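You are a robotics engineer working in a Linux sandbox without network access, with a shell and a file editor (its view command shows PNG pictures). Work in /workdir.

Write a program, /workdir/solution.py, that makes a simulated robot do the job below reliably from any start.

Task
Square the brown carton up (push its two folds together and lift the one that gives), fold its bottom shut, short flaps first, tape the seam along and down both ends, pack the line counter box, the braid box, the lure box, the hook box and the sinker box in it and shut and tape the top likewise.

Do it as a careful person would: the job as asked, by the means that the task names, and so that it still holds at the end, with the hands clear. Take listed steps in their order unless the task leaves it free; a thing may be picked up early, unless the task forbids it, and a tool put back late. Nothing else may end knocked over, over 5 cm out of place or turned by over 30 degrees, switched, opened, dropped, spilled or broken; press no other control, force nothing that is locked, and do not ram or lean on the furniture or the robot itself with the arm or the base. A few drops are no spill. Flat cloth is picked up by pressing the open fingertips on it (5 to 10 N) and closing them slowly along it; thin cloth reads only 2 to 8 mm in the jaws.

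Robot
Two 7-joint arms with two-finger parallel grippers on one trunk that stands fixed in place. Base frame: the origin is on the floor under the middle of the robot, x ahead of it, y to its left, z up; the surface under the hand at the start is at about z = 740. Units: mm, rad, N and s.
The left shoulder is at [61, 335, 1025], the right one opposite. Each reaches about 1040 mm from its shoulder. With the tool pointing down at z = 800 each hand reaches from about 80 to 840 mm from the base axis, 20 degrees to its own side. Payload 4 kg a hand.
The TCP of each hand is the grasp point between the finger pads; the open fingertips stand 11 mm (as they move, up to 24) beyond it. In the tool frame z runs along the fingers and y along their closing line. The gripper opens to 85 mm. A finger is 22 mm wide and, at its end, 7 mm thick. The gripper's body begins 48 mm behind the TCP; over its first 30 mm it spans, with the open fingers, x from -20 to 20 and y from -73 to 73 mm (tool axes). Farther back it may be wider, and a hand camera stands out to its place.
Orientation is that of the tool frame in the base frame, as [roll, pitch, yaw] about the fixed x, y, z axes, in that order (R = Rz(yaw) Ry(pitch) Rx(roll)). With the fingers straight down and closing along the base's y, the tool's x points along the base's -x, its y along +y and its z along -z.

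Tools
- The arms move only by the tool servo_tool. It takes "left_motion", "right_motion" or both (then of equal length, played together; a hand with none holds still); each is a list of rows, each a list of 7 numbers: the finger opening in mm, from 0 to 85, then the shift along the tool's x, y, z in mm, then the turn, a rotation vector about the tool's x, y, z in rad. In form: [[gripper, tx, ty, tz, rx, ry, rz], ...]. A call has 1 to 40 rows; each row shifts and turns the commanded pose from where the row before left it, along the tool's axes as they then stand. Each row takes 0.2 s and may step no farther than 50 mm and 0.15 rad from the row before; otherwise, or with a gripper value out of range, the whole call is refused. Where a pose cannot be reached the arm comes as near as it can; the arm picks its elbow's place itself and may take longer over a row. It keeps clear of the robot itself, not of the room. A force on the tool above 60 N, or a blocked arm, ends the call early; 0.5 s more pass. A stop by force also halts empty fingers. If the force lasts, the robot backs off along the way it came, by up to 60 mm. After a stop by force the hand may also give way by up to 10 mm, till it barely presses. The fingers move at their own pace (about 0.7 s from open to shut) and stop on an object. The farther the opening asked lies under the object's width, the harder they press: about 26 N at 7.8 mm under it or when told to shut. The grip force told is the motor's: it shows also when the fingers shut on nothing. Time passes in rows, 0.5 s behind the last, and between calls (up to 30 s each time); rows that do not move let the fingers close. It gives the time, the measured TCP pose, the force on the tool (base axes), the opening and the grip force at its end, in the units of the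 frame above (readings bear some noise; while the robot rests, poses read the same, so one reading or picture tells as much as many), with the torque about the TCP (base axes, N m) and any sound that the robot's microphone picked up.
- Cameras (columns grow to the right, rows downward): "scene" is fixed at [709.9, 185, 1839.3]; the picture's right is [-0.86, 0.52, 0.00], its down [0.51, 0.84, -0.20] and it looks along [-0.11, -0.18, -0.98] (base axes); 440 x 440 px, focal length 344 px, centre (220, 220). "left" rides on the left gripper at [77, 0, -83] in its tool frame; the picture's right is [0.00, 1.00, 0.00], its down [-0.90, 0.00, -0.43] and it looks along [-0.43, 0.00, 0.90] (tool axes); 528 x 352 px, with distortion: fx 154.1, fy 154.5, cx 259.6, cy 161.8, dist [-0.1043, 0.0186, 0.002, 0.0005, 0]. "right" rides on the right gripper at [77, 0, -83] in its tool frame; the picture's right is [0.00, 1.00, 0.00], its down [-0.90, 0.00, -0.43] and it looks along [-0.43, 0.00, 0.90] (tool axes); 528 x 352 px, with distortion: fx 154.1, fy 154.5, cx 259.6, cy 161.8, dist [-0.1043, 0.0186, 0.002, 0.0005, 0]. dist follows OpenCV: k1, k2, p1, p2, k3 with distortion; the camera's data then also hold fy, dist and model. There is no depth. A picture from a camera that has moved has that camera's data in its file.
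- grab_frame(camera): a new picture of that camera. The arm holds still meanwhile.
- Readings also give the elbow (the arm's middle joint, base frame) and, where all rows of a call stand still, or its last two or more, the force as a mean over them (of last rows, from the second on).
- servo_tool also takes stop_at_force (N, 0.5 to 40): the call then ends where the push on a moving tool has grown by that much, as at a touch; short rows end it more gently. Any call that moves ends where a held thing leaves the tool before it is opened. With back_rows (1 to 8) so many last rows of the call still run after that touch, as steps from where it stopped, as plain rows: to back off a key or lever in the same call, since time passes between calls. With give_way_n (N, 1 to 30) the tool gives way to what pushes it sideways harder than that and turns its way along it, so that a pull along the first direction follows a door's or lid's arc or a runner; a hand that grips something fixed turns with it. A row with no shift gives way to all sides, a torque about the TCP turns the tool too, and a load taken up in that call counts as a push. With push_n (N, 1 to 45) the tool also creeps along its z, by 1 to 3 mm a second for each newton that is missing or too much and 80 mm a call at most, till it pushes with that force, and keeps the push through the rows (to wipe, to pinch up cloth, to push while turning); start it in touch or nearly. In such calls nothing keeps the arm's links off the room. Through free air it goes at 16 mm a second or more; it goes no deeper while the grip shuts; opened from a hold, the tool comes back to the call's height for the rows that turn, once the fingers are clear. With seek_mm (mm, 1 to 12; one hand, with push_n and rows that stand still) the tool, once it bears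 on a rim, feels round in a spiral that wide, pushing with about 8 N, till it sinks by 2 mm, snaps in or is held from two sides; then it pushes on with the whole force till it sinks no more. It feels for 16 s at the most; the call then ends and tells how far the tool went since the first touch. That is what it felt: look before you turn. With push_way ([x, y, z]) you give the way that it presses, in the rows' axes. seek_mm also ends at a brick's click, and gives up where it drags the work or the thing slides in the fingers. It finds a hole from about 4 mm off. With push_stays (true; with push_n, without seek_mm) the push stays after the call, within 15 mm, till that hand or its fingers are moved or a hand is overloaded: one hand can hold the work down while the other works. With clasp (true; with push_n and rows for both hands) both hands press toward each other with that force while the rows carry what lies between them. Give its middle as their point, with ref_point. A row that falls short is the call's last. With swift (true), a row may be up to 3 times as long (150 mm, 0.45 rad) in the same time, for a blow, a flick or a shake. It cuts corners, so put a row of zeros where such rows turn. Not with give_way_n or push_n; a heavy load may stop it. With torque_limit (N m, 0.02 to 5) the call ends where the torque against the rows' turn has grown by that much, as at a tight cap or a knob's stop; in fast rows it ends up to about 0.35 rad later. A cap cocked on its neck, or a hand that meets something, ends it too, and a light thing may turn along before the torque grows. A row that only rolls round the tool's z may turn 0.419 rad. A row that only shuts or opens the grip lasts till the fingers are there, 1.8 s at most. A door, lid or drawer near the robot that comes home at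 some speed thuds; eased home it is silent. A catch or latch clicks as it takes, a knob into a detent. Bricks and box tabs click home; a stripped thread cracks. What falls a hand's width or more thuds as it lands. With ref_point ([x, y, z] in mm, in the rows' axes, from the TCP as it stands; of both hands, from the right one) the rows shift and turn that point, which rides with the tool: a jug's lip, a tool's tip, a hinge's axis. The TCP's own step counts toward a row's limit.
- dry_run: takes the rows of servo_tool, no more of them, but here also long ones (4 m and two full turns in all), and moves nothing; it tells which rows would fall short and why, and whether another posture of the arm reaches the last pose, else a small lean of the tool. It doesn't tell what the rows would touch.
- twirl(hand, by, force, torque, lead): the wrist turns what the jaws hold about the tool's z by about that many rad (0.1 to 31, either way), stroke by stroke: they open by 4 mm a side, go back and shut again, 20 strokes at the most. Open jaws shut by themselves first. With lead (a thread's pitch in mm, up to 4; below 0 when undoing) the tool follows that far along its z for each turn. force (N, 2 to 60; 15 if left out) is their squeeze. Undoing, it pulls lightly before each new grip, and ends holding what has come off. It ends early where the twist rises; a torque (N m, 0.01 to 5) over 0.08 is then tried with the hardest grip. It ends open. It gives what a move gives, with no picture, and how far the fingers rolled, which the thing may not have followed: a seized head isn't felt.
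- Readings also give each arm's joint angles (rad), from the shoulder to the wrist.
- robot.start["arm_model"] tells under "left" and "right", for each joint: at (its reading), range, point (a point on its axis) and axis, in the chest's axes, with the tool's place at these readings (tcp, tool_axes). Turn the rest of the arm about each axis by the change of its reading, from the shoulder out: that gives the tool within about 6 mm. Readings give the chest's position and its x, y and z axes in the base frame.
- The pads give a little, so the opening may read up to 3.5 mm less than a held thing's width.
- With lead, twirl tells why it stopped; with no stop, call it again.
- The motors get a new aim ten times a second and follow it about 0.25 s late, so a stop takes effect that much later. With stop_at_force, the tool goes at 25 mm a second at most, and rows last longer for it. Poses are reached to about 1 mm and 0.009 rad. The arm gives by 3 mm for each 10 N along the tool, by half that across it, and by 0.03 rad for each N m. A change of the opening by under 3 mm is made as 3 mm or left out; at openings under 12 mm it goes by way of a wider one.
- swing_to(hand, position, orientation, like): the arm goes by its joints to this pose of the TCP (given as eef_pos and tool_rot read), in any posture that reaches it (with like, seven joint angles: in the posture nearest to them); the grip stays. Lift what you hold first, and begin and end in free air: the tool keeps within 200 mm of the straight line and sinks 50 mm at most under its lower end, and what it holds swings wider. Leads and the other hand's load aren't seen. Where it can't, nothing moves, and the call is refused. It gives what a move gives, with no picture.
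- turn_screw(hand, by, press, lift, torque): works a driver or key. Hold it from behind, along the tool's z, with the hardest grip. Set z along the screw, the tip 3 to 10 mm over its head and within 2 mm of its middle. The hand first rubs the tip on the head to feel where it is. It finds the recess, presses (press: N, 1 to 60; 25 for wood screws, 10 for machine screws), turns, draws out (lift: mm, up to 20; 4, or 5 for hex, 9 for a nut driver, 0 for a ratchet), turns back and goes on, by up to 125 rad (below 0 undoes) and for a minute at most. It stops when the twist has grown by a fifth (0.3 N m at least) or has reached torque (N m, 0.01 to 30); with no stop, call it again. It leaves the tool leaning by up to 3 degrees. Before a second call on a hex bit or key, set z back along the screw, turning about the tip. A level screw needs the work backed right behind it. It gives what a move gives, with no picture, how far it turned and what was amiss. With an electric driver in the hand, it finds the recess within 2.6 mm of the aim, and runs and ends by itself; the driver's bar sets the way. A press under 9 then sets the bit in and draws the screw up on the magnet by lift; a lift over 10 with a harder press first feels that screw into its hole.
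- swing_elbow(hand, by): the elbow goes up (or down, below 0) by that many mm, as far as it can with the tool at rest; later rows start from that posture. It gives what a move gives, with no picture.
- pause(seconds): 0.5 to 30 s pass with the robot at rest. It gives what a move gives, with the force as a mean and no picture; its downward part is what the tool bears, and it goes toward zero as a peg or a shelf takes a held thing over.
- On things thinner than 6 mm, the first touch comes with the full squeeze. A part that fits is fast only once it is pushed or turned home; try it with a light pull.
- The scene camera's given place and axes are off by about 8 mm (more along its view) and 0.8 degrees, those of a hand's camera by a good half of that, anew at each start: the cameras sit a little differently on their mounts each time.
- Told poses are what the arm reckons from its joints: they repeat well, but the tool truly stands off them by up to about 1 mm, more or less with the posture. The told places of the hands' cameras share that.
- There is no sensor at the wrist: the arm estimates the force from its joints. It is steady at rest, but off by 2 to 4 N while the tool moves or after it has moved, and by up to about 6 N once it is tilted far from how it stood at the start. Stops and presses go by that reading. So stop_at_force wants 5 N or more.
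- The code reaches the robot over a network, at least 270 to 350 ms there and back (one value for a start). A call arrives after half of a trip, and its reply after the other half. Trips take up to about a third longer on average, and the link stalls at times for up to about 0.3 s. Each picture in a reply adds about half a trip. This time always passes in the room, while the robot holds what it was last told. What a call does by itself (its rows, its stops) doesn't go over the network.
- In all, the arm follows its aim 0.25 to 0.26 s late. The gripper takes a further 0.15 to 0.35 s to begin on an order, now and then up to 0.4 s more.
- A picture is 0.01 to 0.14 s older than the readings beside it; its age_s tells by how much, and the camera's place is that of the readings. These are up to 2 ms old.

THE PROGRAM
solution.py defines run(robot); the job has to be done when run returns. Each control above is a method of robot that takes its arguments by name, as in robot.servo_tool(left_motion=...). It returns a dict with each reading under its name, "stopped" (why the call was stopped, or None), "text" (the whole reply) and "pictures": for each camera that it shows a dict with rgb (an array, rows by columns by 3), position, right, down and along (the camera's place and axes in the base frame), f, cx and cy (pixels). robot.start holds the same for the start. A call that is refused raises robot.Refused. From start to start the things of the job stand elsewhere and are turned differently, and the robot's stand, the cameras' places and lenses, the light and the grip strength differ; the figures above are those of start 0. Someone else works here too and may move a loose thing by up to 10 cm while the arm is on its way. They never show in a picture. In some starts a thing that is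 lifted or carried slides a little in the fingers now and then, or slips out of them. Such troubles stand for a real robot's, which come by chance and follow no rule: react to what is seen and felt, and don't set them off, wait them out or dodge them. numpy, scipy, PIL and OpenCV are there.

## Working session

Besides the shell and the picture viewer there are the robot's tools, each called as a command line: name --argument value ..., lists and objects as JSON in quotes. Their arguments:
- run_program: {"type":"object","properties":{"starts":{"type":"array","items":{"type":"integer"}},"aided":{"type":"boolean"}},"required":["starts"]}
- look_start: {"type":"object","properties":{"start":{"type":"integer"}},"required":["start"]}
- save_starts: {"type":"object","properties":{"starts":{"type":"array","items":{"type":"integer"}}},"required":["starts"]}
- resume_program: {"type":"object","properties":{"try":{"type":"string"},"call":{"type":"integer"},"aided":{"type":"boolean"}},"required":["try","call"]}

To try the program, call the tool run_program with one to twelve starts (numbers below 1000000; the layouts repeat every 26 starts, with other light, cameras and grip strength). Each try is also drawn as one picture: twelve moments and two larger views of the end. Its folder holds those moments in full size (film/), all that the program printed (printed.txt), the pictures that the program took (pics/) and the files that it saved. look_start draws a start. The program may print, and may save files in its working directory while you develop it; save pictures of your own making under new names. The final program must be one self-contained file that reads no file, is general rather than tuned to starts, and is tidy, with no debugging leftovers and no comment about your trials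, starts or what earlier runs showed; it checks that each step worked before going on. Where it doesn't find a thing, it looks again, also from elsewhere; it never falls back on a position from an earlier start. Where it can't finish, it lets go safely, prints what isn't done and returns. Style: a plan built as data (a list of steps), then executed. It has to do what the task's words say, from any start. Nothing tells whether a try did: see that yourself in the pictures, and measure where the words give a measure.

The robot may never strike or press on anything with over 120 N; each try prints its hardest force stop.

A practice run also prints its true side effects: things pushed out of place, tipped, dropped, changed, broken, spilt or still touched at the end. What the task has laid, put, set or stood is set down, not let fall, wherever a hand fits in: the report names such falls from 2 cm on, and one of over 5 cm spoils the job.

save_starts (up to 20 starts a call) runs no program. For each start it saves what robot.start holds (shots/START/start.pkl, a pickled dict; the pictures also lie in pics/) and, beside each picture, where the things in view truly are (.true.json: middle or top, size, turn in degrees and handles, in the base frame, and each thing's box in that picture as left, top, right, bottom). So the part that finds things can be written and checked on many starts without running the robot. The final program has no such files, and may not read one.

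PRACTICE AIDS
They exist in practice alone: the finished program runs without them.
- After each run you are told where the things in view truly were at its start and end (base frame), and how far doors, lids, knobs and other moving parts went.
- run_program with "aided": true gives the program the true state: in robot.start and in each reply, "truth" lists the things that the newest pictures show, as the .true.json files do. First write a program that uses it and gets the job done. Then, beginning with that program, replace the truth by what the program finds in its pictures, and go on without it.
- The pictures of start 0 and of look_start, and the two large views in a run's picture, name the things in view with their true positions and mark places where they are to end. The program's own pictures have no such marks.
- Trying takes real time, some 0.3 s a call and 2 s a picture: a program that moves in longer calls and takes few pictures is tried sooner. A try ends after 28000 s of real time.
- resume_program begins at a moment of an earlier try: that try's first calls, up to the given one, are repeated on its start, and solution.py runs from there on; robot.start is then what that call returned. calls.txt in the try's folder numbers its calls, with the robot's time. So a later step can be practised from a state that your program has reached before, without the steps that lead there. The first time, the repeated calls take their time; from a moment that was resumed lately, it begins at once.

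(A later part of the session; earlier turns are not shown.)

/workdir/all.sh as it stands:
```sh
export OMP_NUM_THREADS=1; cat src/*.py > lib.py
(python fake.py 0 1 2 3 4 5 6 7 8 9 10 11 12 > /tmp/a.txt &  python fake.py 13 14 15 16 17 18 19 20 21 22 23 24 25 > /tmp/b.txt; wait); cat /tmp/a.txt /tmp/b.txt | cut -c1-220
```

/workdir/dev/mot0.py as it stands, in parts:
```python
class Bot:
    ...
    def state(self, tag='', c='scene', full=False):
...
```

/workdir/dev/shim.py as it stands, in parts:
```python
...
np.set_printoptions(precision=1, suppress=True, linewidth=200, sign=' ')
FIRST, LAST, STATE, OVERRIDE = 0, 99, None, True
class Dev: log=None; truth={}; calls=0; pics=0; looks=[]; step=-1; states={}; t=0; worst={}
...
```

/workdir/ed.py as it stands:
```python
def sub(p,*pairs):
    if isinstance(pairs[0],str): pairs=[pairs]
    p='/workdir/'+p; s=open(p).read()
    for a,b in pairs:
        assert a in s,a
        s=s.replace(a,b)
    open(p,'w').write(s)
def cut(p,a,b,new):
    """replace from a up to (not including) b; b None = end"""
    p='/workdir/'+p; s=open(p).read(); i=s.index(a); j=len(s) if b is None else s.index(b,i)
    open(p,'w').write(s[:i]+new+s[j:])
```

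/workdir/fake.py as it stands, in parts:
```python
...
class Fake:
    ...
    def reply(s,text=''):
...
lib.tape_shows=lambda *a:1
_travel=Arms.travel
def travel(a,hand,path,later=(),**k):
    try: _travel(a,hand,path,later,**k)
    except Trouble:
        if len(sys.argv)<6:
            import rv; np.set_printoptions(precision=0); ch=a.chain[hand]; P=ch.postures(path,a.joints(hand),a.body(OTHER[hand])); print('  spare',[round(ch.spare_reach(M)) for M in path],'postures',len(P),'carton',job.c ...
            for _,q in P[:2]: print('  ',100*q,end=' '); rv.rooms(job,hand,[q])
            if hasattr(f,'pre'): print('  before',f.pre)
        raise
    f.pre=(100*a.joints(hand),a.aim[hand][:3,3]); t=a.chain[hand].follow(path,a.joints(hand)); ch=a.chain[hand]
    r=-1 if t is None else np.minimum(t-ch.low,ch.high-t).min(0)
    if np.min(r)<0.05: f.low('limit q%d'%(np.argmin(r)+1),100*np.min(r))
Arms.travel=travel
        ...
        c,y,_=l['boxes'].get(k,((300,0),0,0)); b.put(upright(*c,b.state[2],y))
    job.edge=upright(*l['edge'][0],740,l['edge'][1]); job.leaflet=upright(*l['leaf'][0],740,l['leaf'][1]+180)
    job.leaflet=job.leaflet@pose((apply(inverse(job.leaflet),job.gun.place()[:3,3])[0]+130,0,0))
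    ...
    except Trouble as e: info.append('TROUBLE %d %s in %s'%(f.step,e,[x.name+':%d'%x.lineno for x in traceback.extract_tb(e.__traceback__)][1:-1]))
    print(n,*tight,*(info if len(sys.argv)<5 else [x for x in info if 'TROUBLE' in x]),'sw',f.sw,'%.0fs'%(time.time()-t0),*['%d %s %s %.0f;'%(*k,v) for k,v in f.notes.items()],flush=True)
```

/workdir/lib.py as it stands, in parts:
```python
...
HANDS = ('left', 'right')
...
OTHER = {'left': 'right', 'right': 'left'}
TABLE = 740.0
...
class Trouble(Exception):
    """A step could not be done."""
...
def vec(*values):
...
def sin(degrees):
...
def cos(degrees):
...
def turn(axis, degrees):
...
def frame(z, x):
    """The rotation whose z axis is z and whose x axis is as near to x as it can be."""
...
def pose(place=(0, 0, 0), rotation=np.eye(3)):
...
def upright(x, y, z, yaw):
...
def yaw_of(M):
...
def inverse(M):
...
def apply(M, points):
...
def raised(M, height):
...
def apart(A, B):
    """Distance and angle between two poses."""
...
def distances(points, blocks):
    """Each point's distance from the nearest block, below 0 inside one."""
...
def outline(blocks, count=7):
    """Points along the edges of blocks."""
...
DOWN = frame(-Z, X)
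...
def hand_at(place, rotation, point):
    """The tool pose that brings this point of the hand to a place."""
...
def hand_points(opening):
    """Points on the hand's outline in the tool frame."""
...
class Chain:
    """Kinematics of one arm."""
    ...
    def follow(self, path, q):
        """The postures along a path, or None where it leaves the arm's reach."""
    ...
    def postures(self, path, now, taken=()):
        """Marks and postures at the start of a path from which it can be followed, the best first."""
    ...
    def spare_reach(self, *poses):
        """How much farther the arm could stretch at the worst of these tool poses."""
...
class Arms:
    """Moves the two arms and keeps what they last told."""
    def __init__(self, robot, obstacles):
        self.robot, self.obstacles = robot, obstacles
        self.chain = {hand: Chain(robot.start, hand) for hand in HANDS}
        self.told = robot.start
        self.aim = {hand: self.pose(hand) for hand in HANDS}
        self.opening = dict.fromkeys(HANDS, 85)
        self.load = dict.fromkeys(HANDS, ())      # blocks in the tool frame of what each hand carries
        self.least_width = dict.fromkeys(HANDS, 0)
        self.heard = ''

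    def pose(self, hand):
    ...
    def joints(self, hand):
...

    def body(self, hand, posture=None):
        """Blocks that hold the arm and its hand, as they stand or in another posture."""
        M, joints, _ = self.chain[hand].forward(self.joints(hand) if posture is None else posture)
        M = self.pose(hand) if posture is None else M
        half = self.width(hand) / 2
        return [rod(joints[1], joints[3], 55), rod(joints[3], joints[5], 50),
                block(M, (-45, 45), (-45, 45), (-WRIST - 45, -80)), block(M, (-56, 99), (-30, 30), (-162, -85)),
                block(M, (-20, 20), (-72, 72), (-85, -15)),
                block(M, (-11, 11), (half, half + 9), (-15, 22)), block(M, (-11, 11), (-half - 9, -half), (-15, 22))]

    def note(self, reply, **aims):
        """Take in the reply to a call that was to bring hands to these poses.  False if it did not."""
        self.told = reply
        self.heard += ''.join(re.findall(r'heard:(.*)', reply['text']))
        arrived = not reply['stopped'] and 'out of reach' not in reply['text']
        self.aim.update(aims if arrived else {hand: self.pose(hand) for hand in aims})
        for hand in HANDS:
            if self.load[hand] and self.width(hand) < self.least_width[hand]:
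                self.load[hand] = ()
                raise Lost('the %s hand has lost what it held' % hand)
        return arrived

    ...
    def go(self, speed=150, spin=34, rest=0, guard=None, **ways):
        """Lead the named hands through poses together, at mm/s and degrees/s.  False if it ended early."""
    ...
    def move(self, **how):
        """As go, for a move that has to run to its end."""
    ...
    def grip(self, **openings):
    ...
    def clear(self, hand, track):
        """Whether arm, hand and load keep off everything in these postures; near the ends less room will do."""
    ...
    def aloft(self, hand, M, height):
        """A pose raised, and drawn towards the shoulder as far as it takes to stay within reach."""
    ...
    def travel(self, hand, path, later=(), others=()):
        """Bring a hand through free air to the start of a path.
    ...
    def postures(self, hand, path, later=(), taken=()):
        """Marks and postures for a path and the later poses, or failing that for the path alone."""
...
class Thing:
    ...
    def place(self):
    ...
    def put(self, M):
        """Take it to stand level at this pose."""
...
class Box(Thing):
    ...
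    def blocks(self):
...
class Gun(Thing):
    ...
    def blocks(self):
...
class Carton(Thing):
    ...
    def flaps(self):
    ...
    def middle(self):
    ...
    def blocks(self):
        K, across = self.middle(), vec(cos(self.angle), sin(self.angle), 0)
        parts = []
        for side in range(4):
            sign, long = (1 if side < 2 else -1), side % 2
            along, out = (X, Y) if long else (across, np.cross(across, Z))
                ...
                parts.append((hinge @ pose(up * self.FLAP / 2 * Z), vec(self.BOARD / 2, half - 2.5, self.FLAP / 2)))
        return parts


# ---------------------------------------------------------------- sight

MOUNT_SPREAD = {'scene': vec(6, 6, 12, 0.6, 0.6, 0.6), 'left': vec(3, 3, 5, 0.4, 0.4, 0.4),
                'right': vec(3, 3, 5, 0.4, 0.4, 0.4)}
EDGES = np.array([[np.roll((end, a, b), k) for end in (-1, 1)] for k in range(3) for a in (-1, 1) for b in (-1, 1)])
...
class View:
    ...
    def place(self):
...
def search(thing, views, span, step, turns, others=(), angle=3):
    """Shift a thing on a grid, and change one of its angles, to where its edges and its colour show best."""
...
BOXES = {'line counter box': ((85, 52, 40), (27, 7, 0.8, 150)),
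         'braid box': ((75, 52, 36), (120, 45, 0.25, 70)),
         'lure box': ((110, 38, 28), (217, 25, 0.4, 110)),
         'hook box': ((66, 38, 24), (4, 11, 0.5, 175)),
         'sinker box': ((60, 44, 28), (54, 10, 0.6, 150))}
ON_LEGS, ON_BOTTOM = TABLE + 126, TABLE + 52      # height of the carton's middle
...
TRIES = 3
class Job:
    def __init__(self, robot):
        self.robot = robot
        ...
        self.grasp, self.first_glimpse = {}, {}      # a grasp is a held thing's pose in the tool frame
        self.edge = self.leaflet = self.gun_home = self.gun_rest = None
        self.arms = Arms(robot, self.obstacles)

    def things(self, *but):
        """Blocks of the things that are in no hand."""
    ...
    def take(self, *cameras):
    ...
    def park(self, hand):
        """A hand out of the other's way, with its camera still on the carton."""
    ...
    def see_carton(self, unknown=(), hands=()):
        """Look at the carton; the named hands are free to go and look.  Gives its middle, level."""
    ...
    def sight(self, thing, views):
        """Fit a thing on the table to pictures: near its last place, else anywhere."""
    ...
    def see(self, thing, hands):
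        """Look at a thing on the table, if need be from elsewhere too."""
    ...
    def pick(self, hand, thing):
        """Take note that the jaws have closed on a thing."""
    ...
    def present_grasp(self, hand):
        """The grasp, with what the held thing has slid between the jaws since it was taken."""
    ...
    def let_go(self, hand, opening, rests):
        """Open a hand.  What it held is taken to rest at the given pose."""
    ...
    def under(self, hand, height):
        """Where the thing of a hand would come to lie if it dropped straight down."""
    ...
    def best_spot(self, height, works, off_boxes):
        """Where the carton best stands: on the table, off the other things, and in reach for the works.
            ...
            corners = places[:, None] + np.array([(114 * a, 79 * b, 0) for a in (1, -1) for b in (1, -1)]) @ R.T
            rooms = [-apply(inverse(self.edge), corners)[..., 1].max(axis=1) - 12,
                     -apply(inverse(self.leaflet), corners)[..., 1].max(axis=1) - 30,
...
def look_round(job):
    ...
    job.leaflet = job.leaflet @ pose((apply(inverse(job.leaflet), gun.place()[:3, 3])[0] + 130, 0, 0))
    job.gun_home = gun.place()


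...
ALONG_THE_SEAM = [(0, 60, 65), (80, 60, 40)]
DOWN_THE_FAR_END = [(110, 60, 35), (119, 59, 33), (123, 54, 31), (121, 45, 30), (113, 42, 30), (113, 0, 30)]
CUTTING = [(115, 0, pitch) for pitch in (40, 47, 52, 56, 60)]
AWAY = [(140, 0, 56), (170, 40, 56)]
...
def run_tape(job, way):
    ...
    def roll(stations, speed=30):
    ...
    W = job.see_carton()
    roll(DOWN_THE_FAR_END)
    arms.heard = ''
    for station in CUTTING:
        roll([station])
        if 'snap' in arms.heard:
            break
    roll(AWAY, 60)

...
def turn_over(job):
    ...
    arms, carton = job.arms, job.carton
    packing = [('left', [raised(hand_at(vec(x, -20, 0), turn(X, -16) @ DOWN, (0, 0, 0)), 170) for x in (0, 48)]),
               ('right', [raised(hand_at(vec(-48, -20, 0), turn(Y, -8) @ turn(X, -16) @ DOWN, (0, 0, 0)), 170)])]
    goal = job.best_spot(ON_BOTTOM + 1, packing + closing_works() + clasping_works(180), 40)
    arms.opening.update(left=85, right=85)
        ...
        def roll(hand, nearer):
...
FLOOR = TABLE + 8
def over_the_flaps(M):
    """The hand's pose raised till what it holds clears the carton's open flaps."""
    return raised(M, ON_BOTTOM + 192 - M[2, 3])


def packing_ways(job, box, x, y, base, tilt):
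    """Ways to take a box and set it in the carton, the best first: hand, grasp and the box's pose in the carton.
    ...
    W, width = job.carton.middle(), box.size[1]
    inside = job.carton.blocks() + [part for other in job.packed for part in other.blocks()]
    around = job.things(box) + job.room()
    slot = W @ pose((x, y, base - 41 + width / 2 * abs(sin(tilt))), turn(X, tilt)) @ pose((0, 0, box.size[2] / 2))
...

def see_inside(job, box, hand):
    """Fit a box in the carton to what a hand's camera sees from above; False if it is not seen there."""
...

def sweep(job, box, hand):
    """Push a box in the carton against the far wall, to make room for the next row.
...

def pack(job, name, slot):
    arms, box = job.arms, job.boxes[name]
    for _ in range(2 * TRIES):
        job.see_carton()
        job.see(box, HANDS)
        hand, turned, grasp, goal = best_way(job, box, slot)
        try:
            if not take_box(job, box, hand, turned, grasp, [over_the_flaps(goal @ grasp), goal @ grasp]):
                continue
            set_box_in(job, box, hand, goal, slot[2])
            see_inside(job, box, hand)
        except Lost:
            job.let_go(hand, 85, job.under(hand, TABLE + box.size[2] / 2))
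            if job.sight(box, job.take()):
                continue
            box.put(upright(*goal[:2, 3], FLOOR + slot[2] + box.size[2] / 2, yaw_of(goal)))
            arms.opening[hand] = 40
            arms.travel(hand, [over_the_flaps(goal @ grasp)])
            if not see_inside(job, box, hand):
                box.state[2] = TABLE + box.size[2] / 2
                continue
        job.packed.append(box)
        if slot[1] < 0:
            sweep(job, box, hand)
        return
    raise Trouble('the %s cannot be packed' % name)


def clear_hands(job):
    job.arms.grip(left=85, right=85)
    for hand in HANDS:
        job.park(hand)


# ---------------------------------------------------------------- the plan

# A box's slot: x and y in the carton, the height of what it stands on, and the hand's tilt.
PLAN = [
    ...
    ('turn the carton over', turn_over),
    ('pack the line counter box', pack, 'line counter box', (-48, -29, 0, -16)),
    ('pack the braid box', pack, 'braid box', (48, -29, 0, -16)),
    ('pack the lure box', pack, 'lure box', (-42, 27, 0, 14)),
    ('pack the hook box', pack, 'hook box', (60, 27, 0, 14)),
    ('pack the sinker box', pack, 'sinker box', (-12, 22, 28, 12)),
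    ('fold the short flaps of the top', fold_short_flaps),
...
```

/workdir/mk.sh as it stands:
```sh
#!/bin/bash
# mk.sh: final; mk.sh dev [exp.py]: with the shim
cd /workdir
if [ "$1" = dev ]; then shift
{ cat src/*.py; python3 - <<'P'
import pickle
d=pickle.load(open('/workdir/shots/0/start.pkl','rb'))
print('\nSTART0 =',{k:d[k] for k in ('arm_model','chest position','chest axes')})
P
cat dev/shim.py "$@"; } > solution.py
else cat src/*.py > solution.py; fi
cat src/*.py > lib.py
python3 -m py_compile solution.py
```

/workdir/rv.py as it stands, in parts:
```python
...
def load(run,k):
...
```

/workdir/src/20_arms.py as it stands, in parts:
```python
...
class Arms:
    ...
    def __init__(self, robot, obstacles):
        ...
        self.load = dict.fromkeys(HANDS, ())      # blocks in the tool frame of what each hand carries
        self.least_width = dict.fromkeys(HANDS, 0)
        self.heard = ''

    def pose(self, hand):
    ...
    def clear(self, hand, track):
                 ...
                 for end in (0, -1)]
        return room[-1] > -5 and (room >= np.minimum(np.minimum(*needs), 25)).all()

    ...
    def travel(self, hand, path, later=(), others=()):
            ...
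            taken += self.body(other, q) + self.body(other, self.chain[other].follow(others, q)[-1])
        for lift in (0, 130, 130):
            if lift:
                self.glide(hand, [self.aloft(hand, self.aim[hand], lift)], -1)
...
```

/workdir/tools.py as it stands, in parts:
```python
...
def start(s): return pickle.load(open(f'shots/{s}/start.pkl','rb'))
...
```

```bash
cd /workdir; cat > /tmp/e.py <<'P'
from ed import *
sub('src/70_shut.py',("""    roll(DOWN_THE_FAR_END)
    arms.heard = ''
    for station in CUTTING:
        roll([station])
        if 'snap' in arms.heard:
            break
""","""    roll(DOWN_THE_FAR_END)
    for station in CUTTING:
        roll([station])
        if arms.heard('snap'):
            break
"""),("(113, 42, 30), (113, 0, 30)]","(113, 42, 30), (113, 0, 30),\n                    (115, 0, 40)]"),("for pitch in (40, 47, 52, 56, 60)]","for pitch in (47, 52, 56, 60)]"))
sub('src/20_arms.py',("        self.heard = ''\n",""),("        self.heard += ''.join(re.findall(r'heard:(.*)', reply['text']))\n",""),
("    def body(self, hand, posture=None):","""    def heard(self, sound):
        \"\"\"Whether this was the last sound of the last call.\"\"\"
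        return bool(re.search(r'heard:.*%s\\W*$' % sound, self.told['text'], re.MULTILINE))

    def body(self, hand, posture=None):"""))
sub('src/30_things.py',("""        return parts
""","""        return parts

    def shaft(self):
        \"\"\"The open carton as a shaft in solid ground, for nothing on a hand can pass outside its flaps.\"\"\"
        sides = [part for number, part in enumerate(self.blocks()) if number % 3 < 2]
        return self.blocks() + [(M @ pose(70 * X), half + (70, 100, 0)) for M, half in sides]
"""))
sub('src/80_pack.py',("inside = job.carton.blocks() + [part for other in job.packed for part in other.blocks()]\n    around","inside = job.carton.shaft() + [part for other in job.packed for part in other.blocks()]\n    around"))
sub('src/90_plan.py',("(-42, 27, 0, 14)","(-38, 27, 0, 14)"),("(-12, 22, 28, 12)","(-2, 22, 28, 12)"))
P
python /tmp/e.py; cat src/*.py > lib.py; grep -o "heard:.*" runs/043_start1/log.txt | sort | uniq -c; python - <<'P'
import pickle
d=pickle.load(open('/workdir/shots/0/start.pkl','rb')); print(d['text'][-600:])
P
python fake.py 16 1
```

```text
      9 heard: rip
      1 heard: rip, rip, rip, rip, rip
      1 heard: snap
      2 heard: snap, rip
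      1 heard: thud
4]
left_force: [0.0, 0.0, 0.0]
left_moment: [0.0, 0.0, 0.0]
left_grip_width: 85.1
left_gripper_force: 0.0
left_joint angles: [0.136, 0.396, 0.44, 1.464, -0.169, 1.323, -2.827]
left_elbow: [224.0, 314.0, 1412.0]
right_eef_pos: [454.7, -66.7, 1076.9]
right_tool_rot: [-3.141, 0.0, 3.142]
right_force: [0.0, 0.0, 0.0]
right_moment: [0.0, 0.0, 0.0]
right_grip_width: 85.1
right_gripper_force: 0.0
right_joint angles: [0.393, 0.415, -0.312, 1.253, 0.124, 1.491, 2.452]
right_elbow: [217.2, -271.1, 1411.1]
chest position: [0.0, -0.0, 1024.8]
chest axes: [[1.0, 0.0, 0.0], [0.0, 1.0, 0.0], [0.0, 0.0, 1.0]]
  spare [-56, -16] postures 0 carton [670.  70.  90.] gun [1055.    6.  -31.] [1119.  -34.]
  before (array([  42.,  113.,   82.,   72.,  229., -136., -236.]), array([ 765., -167.,  864.]))
16 [600.  30.  80.] [670.  70.  90.] slide [0. 0. 5.] r9 gun [-64.  39.  21.] [600.  30.  80.] [670.  70.  90.] TROUBLE 11 the right arm finds no way to [651.  44. 984.] in ['pack:1836', 'set_box_in:1773', 'travel:71'] sw 24 17s
1 [620.  70.  90.] [630.  90.  95.] slide [-26.  43.   5.] r8 gun [0. 0. 0.] [620.  70.  90.] [630.  90.  95.] sw 22 16s 4 stand_up limit q7 4;
```

```bash
cd /workdir; cat > z.py <<'P'
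from rv import *
L=pickle.load(open('layouts.pkl','rb')); ch={h:Chain(tools.start(4),h) for h in HANDS}
for n in range(26):
    s=[]
    for k in BOXES:
        if k not in L[n]['boxes']: s.append('?'); continue
        c,y,_=L[n]['boxes'][k]
        r=max(ch['left'].spare_reach(upright(*c,850,y+t)@pose(rotation=frame(vec(sin(l),0,-cos(l)),X))) for l in (0,10,20) for t in (0,180))
        s.append('%s(%.0f,%.0f)%s'%(k[:2],*c,'*%.0f'%r if r<10 else ''))
    print(n,*s)
P
python z.py
```

```text
0 li(600,-205) br(676,-33) lu(444,-69) ho(491,42) si(410,55)
1 li(602,-210)*-1 br(501,-163) lu(448,-89) ho(378,-70) si(344,2)
2 li(602,-220) br(455,-205) lu(347,-116) ho(671,-170) si(396,-31)
3 li(485,-221) br(423,-109) lu(678,-30) ho(344,-64) si(293,20)
4 li(513,-251) br(497,-80) lu(428,-128) ho(606,-115) si(336,93)
5 li(491,-165) br(612,-109) lu(459,-55) ho(386,-27) si(311,44)
6 li(597,-161) br(507,-26) lu(681,-64) ho(422,21) si(345,71)
7 li(595,-283)*-77 br(571,-156) lu(685,-199)*-1 ho(470,-115) si(358,-51)
8 li(550,-197) br(465,-103) lu(409,95) ho(298,1) si(630,-94)
9 li(534,-229)*-22 br(651,-24) lu(387,-92) ho(347,-26) si(445,-155)
10 li(576,-106) br(691,-142) lu(477,-60) ho(429,-12) si(329,-26)
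11 li(621,-297)*-33 br(675,-180) lu(551,-141) ho(462,-108) si(440,-23)
12 li(668,-205)*5 br(583,-278)*-42 lu(453,-133) ho(741,-150)*-14 si(419,-22)
13 li(637,-292)*-136 br(755,-131)*-94 lu(425,-132) ho(379,-34) si(548,-195)
14 li(555,-229)*-28 br(681,-118)*-5 lu(352,-39) ho(414,124) si(473,-170)
15 li(652,-215)*-53 br(532,-186) lu(477,-131) ho(429,-83) si(366,-54)
16 li(618,-315)*-99 br(558,-195) lu(756,-175)*-124 ho(480,-125) si(424,-63)
17 li(660,-130) br(514,-137) lu(387,-42) ho(493,-30) si(395,85)
18 li(676,-83) br(456,10) lu(404,-90) ho(319,-10) si(537,-132)
19 li(583,-300)*-73 br(500,-209) lu(477,-131) ho(429,-83) si(385,4)
20 li(509,-200) br(463,-115) lu(400,-64) ho(308,-52) si(326,43)
21 li(712,-216)*-69 br(526,-150) lu(412,-72) ho(656,-125) si(475,-24)
22 li(597,-157) br(462,-132) lu(442,-25) ho(391,9) si(375,111)
23 li(520,-219) br(432,-148) lu(482,-59) ho(340,-43) si(332,56)
24 li(636,-325)*-55 br(737,-158)*-66 lu(536,-224) ho(445,-159) si(371,-100)
25 li(631,-112) br(532,3) lu(461,-86) ho(371,14) si(424,75)
```

```bash
cd /workdir; cat > /tmp/e.py <<'P'
from ed import *
cut('src/80_pack.py','def packing_ways(','def see_inside(','''def box_grasp(box, lean, facing, off=0):
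    """The hand's pose on a box, from above and closing across it."""
    height = box.size[2] / 2
    return pose((off, 0, max(height + 3, 34 - height)), frame(vec(sin(lean), 0, -cos(lean)), facing * X))


def room_to_take(job, box, M):
    return distances(apply(M, hand_points(box.size[1] + 16)), job.things(box) + job.room()).min()


def packing_way(job, box, x, y, base, tilt):
    """The best way to take a box and set it in the carton, or None: hand, the box's turn, grasp and the box's goal.

    The hand is nearly as wide as the carton, so it tilts to bring the box near a long wall.
    """
    W, width, chains = job.carton.middle(), box.size[1], job.arms.chain
    inside = job.carton.shaft() + [part for other in job.packed for part in other.blocks()]
    slot = W @ pose((x, y, base - 41 + width / 2 * abs(sin(tilt))), turn(X, tilt)) @ pose((0, 0, box.size[2] / 2))
    shape, ways = hand_points(width + 7), []
    for lean, facing, off in itertools.product(range(-30, 31, 10), (1, -1), (0, -12 * np.sign(x))):
        grasp = box_grasp(box, lean, facing, off)
        room, shift = max((distances(apply(slot @ grasp, shape) + k * W[:3, 1], inside).min() - abs(k) / 10, k)
                          for k in range(-8, 9, 2))
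        goal = pose(shift * W[:3, 1]) @ slot
        for turned, hand in itertools.product((0, 180), HANDS):
            taken = box.place() @ upright(0, 0, 0, turned) @ grasp
            path = [raised(taken, 90), taken, raised(taken, 90), over_the_flaps(goal @ grasp), goal @ grasp]
            free, reach = room_to_take(job, box, taken), chains[hand].spare_reach(*path)
            mark = 3 * min(room, 5) + 2 * min(free, 8) + min(reach, 30) / 3 - abs(lean) / 10 - abs(off) / 6
            if room > -3 and free > -6 and reach > 0:
                ways.append((mark, path, (hand, turned, grasp, goal)))
    ways.sort(key=lambda way: -way[0])
    return next((way for _, path, way in ways[:12] if chains[way[0]].postures(path, job.arms.joints(way[0]))), None)


def take_box(job, box, hand, turned, grasp, later):
    """Take a box off the table; False if it was not where it had been seen or the jaws did not get it."""
    arms, before, width = job.arms, box.place(), box.size[1]
    taken = before @ upright(0, 0, 0, turned) @ grasp
    job.park(OTHER[hand])
    arms.opening[hand] = width + 16
    arms.travel(hand, [raised(taken, 90), taken, raised(taken, 90)], later)
    if max(apart(job.see(box, [hand]), before)) > 10:
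        return False
    taken = box.place() @ upright(0, 0, 0, turned) @ grasp
    arms.move(**{hand: raised(taken, 35)}, speed=100)
    if arms.go(**{hand: taken}, speed=25, rest=1, guard=12):
        arms.grip(**{hand: width - 4})
        if abs(arms.width(hand) - width + 0.5) < 2:
            box.put(arms.pose(hand) @ inverse(grasp))
            job.pick(hand, box)
            arms.move(**{hand: raised(taken, 90)}, speed=100)
            return True
        arms.grip(**{hand: width + 16})
    arms.move(**{hand: raised(taken, 90)})
    return False


def hand_over(job, box):
    """Set a box that neither hand can bring to its slot down in a free place that both reach."""
    arms, here = job.arms, box.place()

    def room(hand, M):
        return min(room_to_take(job, box, M), arms.chain[hand].spare_reach(M, raised(M, 90)) / 2, 25)

    hand, grasp = max(((hand, box_grasp(box, lean, facing)) for hand in HANDS for lean in (0, -20, 20) for facing in (1, -1)),
                      key=lambda way: room(way[0], here @ way[1]))
    spots = [upright(*(a + b) / 2, here[2, 3], yaw_of(here) + turned) for turned in (0, -45, 45, 90)
             for a, b in itertools.combinations_with_replacement(job.box_places, 2)]
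    spot = max(spots, key=lambda M: min(room(hand, M @ grasp), room(OTHER[hand], M @ box_grasp(box, 0, 1))))
    if take_box(job, box, hand, 0, grasp, [raised(spot @ grasp, 90), spot @ grasp]):
        arms.travel(hand, [raised(spot @ grasp, 90), spot @ grasp])
        arms.go(**{hand: raised(spot @ grasp, 1)}, speed=25, rest=1, guard=12)
        job.let_go(hand, box.size[1] + 16, spot)
        arms.move(**{hand: raised(arms.aim[hand], 90)})


def set_box_in(job, box, hand, goal, base):
    """Carry the held box over the carton, lower it into its slot and let go."""
    arms, slot = job.arms, inverse(job.carton.middle()) @ goal
    planned = goal @ inverse(job.grasp[hand])
    arms.travel(hand, [over_the_flaps(planned), planned])
    for aside in (0, 4, -4, 0):
        job.see_carton()
        goal = job.carton.middle() @ pose(aside * Y) @ slot
        slid = apply(inverse(job.grasp[hand]), job.present_grasp(hand)[:3, 3])
        planned = goal @ pose((0, 0, -slid[2])) @ inverse(job.grasp[hand])
        arms.move(**{hand: [over_the_flaps(planned), raised(planned, 70)]}, speed=80)
        arms.go(**{hand: planned}, speed=25, rest=1, guard=12)
        if arms.pose(hand)[2, 3] < planned[2, 3] + 15:
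            break
        arms.move(**{hand: over_the_flaps(planned)}, speed=80)
    else:
        raise Trouble('the %s does not go down into the carton' % box.name)
    job.let_go(hand, box.size[1] + 7, upright(*apply(goal, slid)[:2], FLOOR + base + box.size[2] / 2, yaw_of(goal)))
    arms.move(**{hand: over_the_flaps(arms.aim[hand])}, speed=100)


''')
cut('src/80_pack.py','def pack(job, name, slot):','def clear_hands(','''def pack(job, name, slot):
    arms, box = job.arms, job.boxes[name]
    for _ in range(2 * TRIES):
        job.see_carton()
        job.see(box, HANDS)
        way = packing_way(job, box, *slot)
        try:
            if way is None:
                hand_over(job, box)
                continue
            hand, turned, grasp, goal = way
            if not take_box(job, box, hand, turned, grasp, [over_the_flaps(goal @ grasp), goal @ grasp]):
                continue
            set_box_in(job, box, hand, goal, slot[2])
        except Lost:
            hand, = job.held
            job.let_go(hand, box.size[1] + 7, job.under(hand, TABLE + box.size[2] / 2))
            arms.move(**{hand: over_the_flaps(arms.aim[hand])}, speed=100)
            if way is None or job.sight(box, job.take()):
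                continue
            box.put(upright(*goal[:2, 3], FLOOR + slot[2] + box.size[2] / 2, yaw_of(goal)))
            arms.travel(hand, [over_the_flaps(goal @ grasp)])
            if not see_inside(job, box, hand):
                box.state[2] = TABLE + box.size[2] / 2
                continue
        else:
            see_inside(job, box, hand)
        job.packed.append(box)
        if slot[1] < 0:
            sweep(job, box, hand)
        return
    raise Trouble('the %s cannot be packed' % name)


''')
sub('src/50_job.py',("self.edge = self.leaflet = self.gun_home = self.gun_rest = None","self.edge = self.leaflet = self.box_places = self.gun_home = self.gun_rest = None"),
("    job.gun_home = gun.place()\n","    job.gun_home, job.box_places = gun.place(), [box.place()[:2, 3] for box in job.boxes.values()]\n"))
sub('fake.py',("    job.edge=upright","    job.box_places=[b.place()[:2,3] for b in job.boxes.values()]\n    job.edge=upright"))
P
python /tmp/e.py; cat src/*.py > lib.py; bash all.sh | cut -c1-200
```

```text
0 [620. 140. 105.]3:-3 [620. 160. 110.] TROUBLE 9 a move ended early (out of reach) in ['pack:1880', 'sweep:1841'] sw 16 19s 9 sweep r REACH -16;
1 [620.  70.  90.] [630.  90.  95.] sw 22 17s 4 stand_up limit q7 4;
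2 [640.  60.  90.] [690.  90.  95.] TROUBLE 12 the hook box cannot be packed in [] sw 24 20s
3 [520.  90.  95.] [520.  90.  95.] sw 38 21s 16 run_tape limit q7 3;
4 [620.  90.  95.] [620. 110. 100.] sw 27 18s
5 [620. 110. 100.] [620. 130. 105.] sw 39 20s
6 [620. 140. 105.] [640. 140. 105.] sw 30 17s
7 [650.  90.  95.] [650.  90.  95.] sw 23 18s 13 take_box limit q5 3; 15 fold_long_flaps limit q5 3;
8 [580. 110. 100.] [600. 120. 105.] sw 33 18s 11 set_box_in limit q5 3; 16 run_tape limit q7 3;
9 [580. 160. 110.] [600. 180. 110.] TROUBLE 9 a move ended early (out of reach) in ['pack:1880', 'sweep:1841'] sw 14 8s 9 sweep r REACH -15;
10 [620. 120. 105.] [630. 140. 105.] sw 37 17s 7 run_tape limit q7 3; 13 set_box_in limit q5 3;
11 [630.  40.  85.]0:-26 [700.  60.  95.]9:-0 TROUBLE 9 a move ended early (out of reach) in ['pack:1880', 'sweep:1841'] sw 11 14s 3 overbend l table 1; 7 run_tape limit q7 3; 9 sweep r REACH -15;
12 [640.  70.  90.] [670.  90.  95.] TROUBLE 12 the hook box cannot be packed in [] sw 22 17s
13 [600.  30.  80.] [670.  90.  95.] TROUBLE 12 the hook box cannot be packed in [] sw 25 19s
14 [610.  90.  95.] [630. 110. 100.] sw 25 18s
15 [650.  90.  95.] [650.  90.  95.] sw 24 19s 3 overbend l table 1;
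16 [600.  30.  80.] [670.  70.  90.] TROUBLE 12 the hook box cannot be packed in [] sw 23 19s
17 [650.  90.  95.] [650. 110. 100.] sw 30 19s
18 [620. 120. 105.] [640. 140. 105.] TROUBLE 9 a move ended early (out of reach) in ['pack:1880', 'sweep:1841'] sw 20 10s 7 run_tape limit q7 3; 9 sweep r REACH -12;
19 [640.  60.  90.] [680.  90.  95.] TROUBLE 9 a move ended early (out of reach) in ['pack:1880', 'sweep:1841'] sw 23 11s 3 overbend l table 1; 9 sweep r REACH -15;
20 [590.  70.  90.] [600.  90.  95.] sw 26 17s
21 [660.  60.  95.]0:-11 7:-0 [700.  80.  95.] TROUBLE 9 a move ended early (out of reach) in ['pack:1880', 'sweep:1841'] sw 20 17s 9 sweep r REACH -15;
22 [620.  90.  95.] [640.  90.  95.] sw 18 15s
23 [640.  90.  95.] [670.  90.  95.] TROUBLE 12 the hook box cannot be packed in [] sw 25 16s
24 [580. -10.  75.]0:-1 [680.  60.  90.] TROUBLE 12 the hook box cannot be packed in [] sw 22 16s 3 overbend l table 1;
25 [660. 100. 100.] [680. 100. 100.] TROUBLE 9 a move ended early (out of reach) in ['pack:1880', 'sweep:1841'] sw 20 17s 3 pop_open r hand-thing -4; 9 sweep r REACH -13;
```

```bash
cd /workdir; cat > /tmp/e.py <<'P'
from ed import *
sub('src/80_pack.py',("ON_BOTTOM + 192 - M[2, 3]","ON_BOTTOM + 180 - M[2, 3]"))
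cut('src/80_pack.py','def packing_way(','def take_box(','''def packing_way(job, box, x, side, base):
    """The best way to take a box and set it in the carton, or None: hand, the box's turn, grasp and the box's goal.

    The hand is nearly as wide as the carton, so it has to tilt to bring the box near the long wall on that side.
    """
    W, width, chains = job.carton.middle(), box.size[1], job.arms.chain
    inside = job.carton.shaft() + [part for other in job.packed for part in other.blocks()]
    shape, ways = hand_points(width + 7), []
    for lean, facing, off in itertools.product(range(-20, 21, 5), (1, -1), {0, -12 * np.sign(round(x / 60))}):
        grasp = box_grasp(box, lean, facing, off)
        takes = {turned: box.place() @ upright(0, 0, 0, turned) @ grasp for turned in (0, 180)}
        frees = {turned: room_to_take(job, box, taken) for turned, taken in takes.items()}
        for tilt in (15, 11, 7, 3):
            slots = [W @ pose((x, side * (y + 1.3 * tilt), base - 41 + width / 2 * sin(tilt)), turn(X, side * tilt))
                     @ pose((0, 0, box.size[2] / 2)) for y in range(0, 15, 2)]
            rooms = distances(np.vstack([apply(M @ grasp, shape) for M in slots]), inside).reshape(len(slots), -1).min(axis=1)
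            room, goal = rooms.max(), slots[rooms.argmax()]
            for (turned, taken), hand in itertools.product(takes.items(), HANDS):
                path = [raised(taken, 90), taken, raised(taken, 90), over_the_flaps(goal @ grasp), goal @ grasp]
                free, reach = frees[turned], chains[hand].spare_reach(*path)
                mark = 3 * min(room, 5) + 2 * min(free, 8) + min(reach, 30) / 3 + tilt / 2 - abs(lean) / 10 - abs(off) / 6
                if room > -1 and free > -6 and reach > 0:
                    ways.append((mark, path, (hand, turned, grasp, goal)))
    ways.sort(key=lambda way: -way[0])
    return next((way for _, path, way in ways[:12] if chains[way[0]].postures(path, job.arms.joints(way[0]))), None)


''')
cut('src/80_pack.py','def sweep(job','def pack(job','''def sweep(job, box):
    """Push a box in the carton against the far wall, to make room for the next row.

    The shut fingers go down beside it and open.  The hand's other side then bears on the carton, which stays put.
    """
    arms = job.arms
    for _ in range(TRIES):
        corners = apply(inverse(job.carton.middle()), outline(box.blocks(), 2))
        x, side = np.clip(corners[:, 0].mean(), -42, 42), corners[:, 1].max()
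        if side < -17 or side > 25:
            return
        R = frame(-Z, -np.sign(x) * X)
        beside = hand_at(vec(x, max(side + 11, 5), -24), turn(X, max(side + 6, 0) / 2) @ R, (0, 0, 24))
        way = [pose((x, 0, 172), turn(X, -20) @ R), pose((x, 0, 90), turn(X, -4) @ R), raised(beside, 35), beside,
               hand_at(vec(x, 6, -24), R, (0, 0, 24))]
        hand = max(HANDS, key=lambda hand: arms.chain[hand].spare_reach(*job.carton.middle() @ way))
        job.park(OTHER[hand])
        arms.opening[hand] = 0
        arms.travel(hand, list(job.carton.middle() @ way))
        job.see_carton()
        way = list(job.carton.middle() @ way)
        arms.move(**{hand: way[:3]}, speed=80)
        if arms.go(**{hand: way[3:]}, speed=25, guard=12):
            for opening in (14, 28, 42, 0):
                arms.grip(**{hand: opening})
            box.put(pose((-21 - side) * job.carton.middle()[:3, 1]) @ box.place())
        arms.move(**{hand: way[2::-1]}, speed=100)
        see_inside(job, box, hand)


''')
sub('src/80_pack.py',("sweep(job, box, hand)","sweep(job, box)"))
sub('src/90_plan.py',("# A box's slot: x and y in the carton, the height of what it stands on, and the hand's tilt.","# A box's slot: x in the carton, the row (-1 far, 1 near) and the height of what it stands on."),
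("(-48, -29, 0, -16)","(-48, -1, 0)"),("(48, -29, 0, -16)","(48, -1, 0)"),("(-38, 27, 0, 14)","(-38, 1, 0)"),("(60, 27, 0, 14)","(60, 1, 0)"),("(-2, 22, 28, 12)","(-2, 1, 28)"))
cut('src/70_shut.py',"    packing = [('left'","    goal = job.best_spot(ON_BOTTOM","""    packing = [('left', [pose((x, 15, 180), turn(X, 7) @ DOWN) for x in (-26, 40)]),
               ('right', [pose((-48, -20, 180), turn(X, -16) @ DOWN)])]
""")
sub('src/50_job.py',("corners)[..., 1].max(axis=1) - 12,","corners)[..., 1].max(axis=1) + 5,"))
sub('fake.py',("    print(n,*tight","    print(n,*LOGS,end=' '); LOGS.clear()\n    print(*tight"),
("_travel=Arms.travel","""LOGS=[]; _pw=lib.packing_way
def pw(job,box,*a):
    w=_pw(job,box,*a)
    if w is None: LOGS.append('NONE')
    else:
        H=inverse(job.carton.middle())@w[3]; LOGS.append('%s%.0f/%.0f'%(w[0][0],np.degrees(np.arcsin(H[2,1])),np.degrees(np.arcsin(w[2][0,2]))))
    return w
lib.packing_way=pw
_travel=Arms.travel"""))
P
python /tmp/e.py; cat src/*.py > lib.py; bash all.sh | cut -c1-200
```

```text
0 l-3/-20 l-11/-5 [600. 140. 110.]2:-1 [620. 160. 110.] TROUBLE 10 the left arm finds no way to [620. 198. 972.] in ['pack:1869', 'set_box_in:1793', 'travel:79'] sw 23 20s 7 run_tape limit q7 3; 7 lay
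1 r-15/0 l-11/0 l11/-10 l15/0 l11/-5 [620.  70.  90.] [630.  90.  95.] sw 19 16s 4 stand_up limit q7 4;
2 r-7/0 l-11/0 l11/-15 r11/20 l15/-20 [640.  70.  90.] [620.  50.  85.] sw 25 18s
3 r-7/0 l-11/0 r15/0 l15/10 l15/0 [520.  90.  95.] [520.  90.  95.] sw 34 19s 9 sweep l REACH 431; 16 run_tape limit q7 3;
4 r-15/0 l-11/0 l11/-5 l15/0 l15/-5 [620.  90.  95.] [620. 110. 100.] sw 23 17s 9 sweep l REACH 346;
5 l-7/0 l-11/5 l15/-5 l15/10 l15/0 [620. 110. 100.] [620. 130. 105.] sw 42 20s
6 l-7/-10 l-11/0 l11/-15 l15/10 l15/-5 [620. 140. 105.] [630. 140. 105.] sw 39 18s
7 r-15/0 r-11/15 l15/-20 l15/0 l11/-5 [630.  90.  95.] [630.  90.  95.] sw 29 19s 6 fold_long_flaps l REACH -12; 9 take_box limit q5 4; 15 fold_long_flaps limit q7 3;
8 r-15/0 l-11/0 l15/0 l15/10 l15/-5 [580. 110. 100.] [600. 120. 105.] sw 38 19s 16 run_tape limit q7 3;
9 r-15/0 l-11/-5 l15/0 l15/10 l15/0 [560. 160. 110.] [600. 170. 110.] sw 32 16s 16 run_tape limit q7 3;
10 l-7/0 l-7/20 l15/-5 l15/10 l15/0 [610. 130. 105.] [630. 140. 105.] sw 39 18s 13 set_box_in limit q5 3;
11 r-15/0 r-11/15 l11/-15 l11/0 l11/-20 [630.  40.  85.]0:-9 [640.  60.  85.]0:-17 4:-1 sw 27 22s 3 overbend l table 1; 7 run_tape limit q7 3; 16 run_tape limit q7 3;
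12 r-7/0 r-11/10 l11/-10 r7/20 l15/-15 [650.  90.  95.] [620.  70.  90.] sw 30 20s
13 r-7/0 r-11/10 l11/-10 l11/0 l15/-20 [600.  30.  80.] [620.  70.  90.] sw 36 19s 12 set_box_in limit q5 3;
14 r-15/0 r-11/15 l15/-5 l15/10 l15/0 [580.  90.  95.] [610. 110. 100.] sw 38 18s 9 sweep l REACH 357;
15 r-15/0 r-7/20 l11/-10 l15/0 l15/-10 [630.  90.  95.] [630.  90.  95.] sw 33 18s 3 overbend l table 1;
16 r-7/0 l-11/10 r7/10 l11/0 l15/-20 [600.  30.  80.] [630.  70.  90.] sw 33 18s 13 take_box limit q7 4; 16 run_tape limit q7 3;
17 r-15/0 l-11/0 l11/-10 l15/0 l15/-10 [650.  90.  95.] [640. 120. 105.] sw 31 17s 9 sweep l REACH 337;
18 r-15/0 l-11/0 l15/-5 l15/10 l15/0 [600. 120. 105.] [620. 140. 105.] sw 35 17s 7 run_tape limit q7 3; 9 sweep l REACH 354; 16 run_tape limit q7 3;
19 r-7/0 l-11/10 l11/-15 l11/0 l15/-20 [660.  90.  95.] [630.  70.  90.] sw 33 19s 3 overbend l table 1;
20 r-7/0 l-11/0 l15/-5 l15/10 l15/0 [590.  70.  90.] [600.  90.  95.] sw 26 18s 9 sweep l REACH 331;
21 r-15/0 l-11/0 l11/-15 l11/10 l15/-20 [660.  70.  95.]0:-1 [640.  70.  90.]0:-14 sw 42 27s
22 r-15/0 l-11/0 l11/-10 l15/0 l15/-10 [620.  90.  95.] [630.  90.  95.] sw 27 17s
23 r-15/0 l-11/0 l11/-10 l15/0 l15/-10 [640.  90.  95.] [640. 110. 100.] sw 26 17s 9 sweep l REACH 339;
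24 r-7/0 r-11/5 r15/5 r11/20 r15/10 [580.   0.  75.] [600.  10.  75.] sw 35 20s 3 overbend l table 1;
25 r-15/0 l-11/5 l11/-10 l15/0 l15/-10 [660. 100. 100.] [650. 120. 105.]2:-17 sw 39 26s 3 pop_open r hand-thing -4; 9 sweep l REACH 335; 16 hold_flaps limit q7 3; 18 clear_hands r arm-thing -1;
```

```bash
cd /workdir; sed -i 's|min(reach, 30) / 3 + tilt / 2 -|min(reach, 30) / 3 + tilt -|' src/80_pack.py; cat src/*.py > lib.py; python fake.py 0 | cut -c1-330; sed -i 's|/ 3 + tilt -|/ 3 + tilt / 2 -|' lib.py;  python fake.py 0 | cut -c1-330; cat src/*.py > lib.py
```

```text
0 r-15/0 l-11/-5 l15/-5 l15/10 l15/0 [600. 140. 110.]2:-1 [620. 160. 110.] slide [-83.  46.  15.] r-8 gun [ 0.  0. 20.] [600. 140. 110.] [620. 160. 110.] sw 29 24s 7 run_tape limit q7 3; 7 lay_gun_down limit q1 3;
  spare [158, 211] postures 8 carton [620. 160. 110.] gun [1054.   90.  -39.] [1054.   90.]
   [-23.  71. -90. 137.  68. 115.  51.] [620. 198. 972.] 28 load-things; 
   [ -2.  59. -46. 138.  35. 104.  74.] [620. 198. 972.] 28 load-things; 
  before (array([ 47., 118., -32.,  44.,  28., 145.,  17.]), array([685., -41., 869.]))
0 l-3/-20 l-11/-5 [600. 140. 110.]2:-1 [620. 160. 110.] slide [-83.  46.  15.] r-8 gun [ 0.  0. 20.] [600. 140. 110.] [620. 160. 110.] TROUBLE 10 the left arm finds no way to [620. 198. 972.] in ['pack:1869', 'set_box_in:1793', 'travel:79'] sw 23 21s 7 run_tape limit q7 3; 7 lay_gun_down limit q1 3;
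```

```bash
cd /workdir; python - <<'P'
from ed import *
sub('fake.py',("            if hasattr(f,'pre'): print('  before',f.pre)","""            if hasattr(f,'pre'): print('  before',f.pre)
            start,goal=a.aim[hand],path[0]; top=max(start[2,3],goal[2,3]); print('  now',start[:3,3],100*a.joints(hand),'turn',apart(start,goal))
            for extra in (None,0,100):
                via=[] if extra is None else [a.aloft(hand,M,top+extra-M[2,3]) for M in (start,goal)]
                lead=ch.follow([start]+via+[goal],a.joints(hand)); print('  ',extra,end=' '); rv.rooms(job,hand,lead[::2]) if lead is not None else print('no follow')"""))
P
sed -i 's|/ 3 + tilt -|/ 3 + tilt / 2 -|' lib.py;  python fake.py 0 | cut -c1-430; cat src/*.py > lib.py
```

```text
  spare [158, 211] postures 8 carton [620. 160. 110.] gun [1054.   90.  -39.] [1054.   90.]
   [-23.  71. -90. 137.  68. 115.  51.] [620. 198. 972.] 28 load-things; 
   [ -2.  59. -46. 138.  35. 104.  74.] [620. 198. 972.] 28 load-things; 
  before (array([ 47., 118., -32.,  44.,  28., 145.,  17.]), array([685., -41., 869.]))
  now [685. -41. 869.] [ 47. 118. -32.  44.  28. 145.  17.] turn (np.float64(268.71236307564146), np.float64(28.194240562493672))
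   None [685. -41. 869.] 41 load-things; [659.  55. 910.] -1 hand-things; [633. 150. 951.] 32 load-things; 
   0 [685. -41. 869.] 41 load-things; [650. -21. 972.] 20 load-things; [635.  89. 972.] 18 load-things; [620. 198. 972.] 28 load-things; 
   100 [685. -41. 869.] 41 load-things; [650. -21. 970.] 19 load-things; [ 616.    0. 1072.] 114 load-things; [ 618.   99. 1072.] 113 load-things; [ 620.  198. 1072.] 116 load-things; [620. 198. 972.] 28 load-things; 
0 l-3/-20 l-11/-5 [600. 140. 110.]2:-1 [620. 160. 110.] slide [-83.  46.  15.] r-8 gun [ 0.  0. 20.] [600. 140. 110.] [620. 160. 110.] TROUBLE 10 the left arm finds no way to [620. 198. 972.] in ['pack:1869', 'set_box_in:1793', 'travel:79'] sw 23 20s 7 run_tape limit q7 3; 7 lay_gun_down limit q1 3;
```

```bash
cd /workdir; python - <<'P'
from ed import *
sub('src/20_arms.py',("""        for lift in (0, 130, 130):
            if lift:""","""        for lift, margin in ((0, 25), (130, 25), (0, 10), (130, 10)):
            self.margin = margin
            if lift:"""),("np.minimum(np.minimum(*needs), 25)).all()","np.minimum(np.minimum(*needs), self.margin)).all()"),
("        self.least_width = dict.fromkeys(HANDS, 0)\n","        self.least_width = dict.fromkeys(HANDS, 0)\n        self.margin = 25                          # how far a way through free air keeps off things\n"))
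P
bash all.sh | cut -c1-150 | grep -v "^ " | sed 's/ sw [0-9]* [0-9]*s//; s/[0-9]* [a-z_]* limit q. .;//g'
```

```text
0 r-15/0 l-11/-5 l15/-5 l15/10 l15/0 [600. 140. 110.]2:-1 [620. 160. 110.]  
1 r-15/0 l-11/0 l11/-10 l15/0 l15/-15 [620.  70.  90.] [630.  90.  95.] 
2 r-15/0 l-11/0 l11/-15 r11/20 l15/-20 [640.  70.  90.] [620.  50.  85.]
3 r-15/0 l-11/0 r15/0 l15/10 l15/0 [520.  90.  95.] [520.  90.  95.] 9 sweep l REACH 431; 
4 r-15/0 l-11/0 l15/-5 l15/0 l15/-5 [620.  90.  95.] [620. 110. 100.] 9 sweep l REACH 346;
5 l-15/0 l-11/5 l15/-5 l15/10 l15/0 [620. 110. 100.] [620. 130. 105.]
6 r-15/0 l-11/0 l15/-20 l15/10 l15/-5 [620. 140. 105.] [630. 140. 105.] 9 sweep l REACH 345;
7 r-15/0 r-15/10 l15/-20 l15/0 l15/-10 [630.  90.  95.] [630.  90.  95.] 6 fold_long_flaps l REACH -12; 
8 r-15/0 l-11/0 l15/0 l15/10 l15/-5 [580. 110. 100.] [600. 120. 105.] 
9 r-15/0 l-11/-5 l15/0 l15/10 l15/0 [560. 160. 110.] [600. 170. 110.] 
10 l-15/0 l-15/20 l15/-5 l15/10 l15/0 [610. 130. 105.] [630. 140. 105.] 
11 r-15/0 r-15/10 l11/-15 l11/0 l11/-20 [630.  40.  85.]0:-9 [640.  60.  85.]0:-17 4:-1 3 overbend l table 1;  16 run_
12 r-15/0 r-11/10 l11/-10 r7/20 l15/-15 [650.  90.  95.] [620.  70.  90.]
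13 r-15/0 r-11/10 l11/-10 l15/0 l15/-20 [600.  30.  80.] [620.  70.  90.] 
14 r-15/0 r-15/10 l15/-5 l15/10 l15/0 [580.  90.  95.] [610. 110. 100.] 9 sweep l REACH 357;
15 r-15/0 r-15/10 l11/-10 l15/0 l15/-10 [630.  90.  95.] [630.  90.  95.] 3 overbend l table 1;
16 r-15/0 l-11/10 r7/10 l11/0 l15/-20 [600.  30.  80.] [630.  70.  90.]  
17 r-15/0 l-11/0 l11/-10 l15/0 l15/-10 [650.  90.  95.] [640. 120. 105.] 9 sweep l REACH 337;
18 r-15/0 l-11/0 l15/-5 l15/10 l15/0 [600. 120. 105.] [620. 140. 105.]  9 sweep l REACH 354; 
19 r-15/0 l-11/10 l11/-15 l11/0 l15/-20 [660.  90.  95.] [630.  70.  90.] 3 overbend l table 1;
20 r-15/0 l-11/0 l15/-5 l15/10 l15/0 [590.  70.  90.] [600.  90.  95.] 9 sweep l REACH 331;
21 r-15/0 l-11/0 l11/-15 l11/10 l15/-20 [660.  70.  95.]0:-1 [640.  70.  90.]0:-14
22 r-15/0 l-11/0 l11/-10 l15/0 l15/-10 [620.  90.  95.] [630.  90.  95.]
23 r-15/0 l-11/0 l11/-10 l15/0 l15/-10 [640.  90.  95.] [640. 110. 100.] 9 sweep l REACH 339;
24 r-15/0 r-11/5 r15/5 r15/15 r15/10 [580.   0.  75.] [600.  10.  75.] 3 overbend l table 1;
25 r-15/0 l-11/5 l11/-10 l15/0 l15/-10 [660. 100. 100.] [650. 120. 105.]2:-17 3 pop_open r hand-thing -4; 9 sweep l REACH 335; 16 hold_flaps
```

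```bash
cd /workdir; sed -i 's/^FIRST, LAST, STATE, OVERRIDE = 0, 99, None, True/FIRST, LAST, STATE, OVERRIDE = 0, 99, None, False/' dev/shim.py; ./mk.sh dev; cp -r src bak/src_0102b
```

```text
(no output)
```

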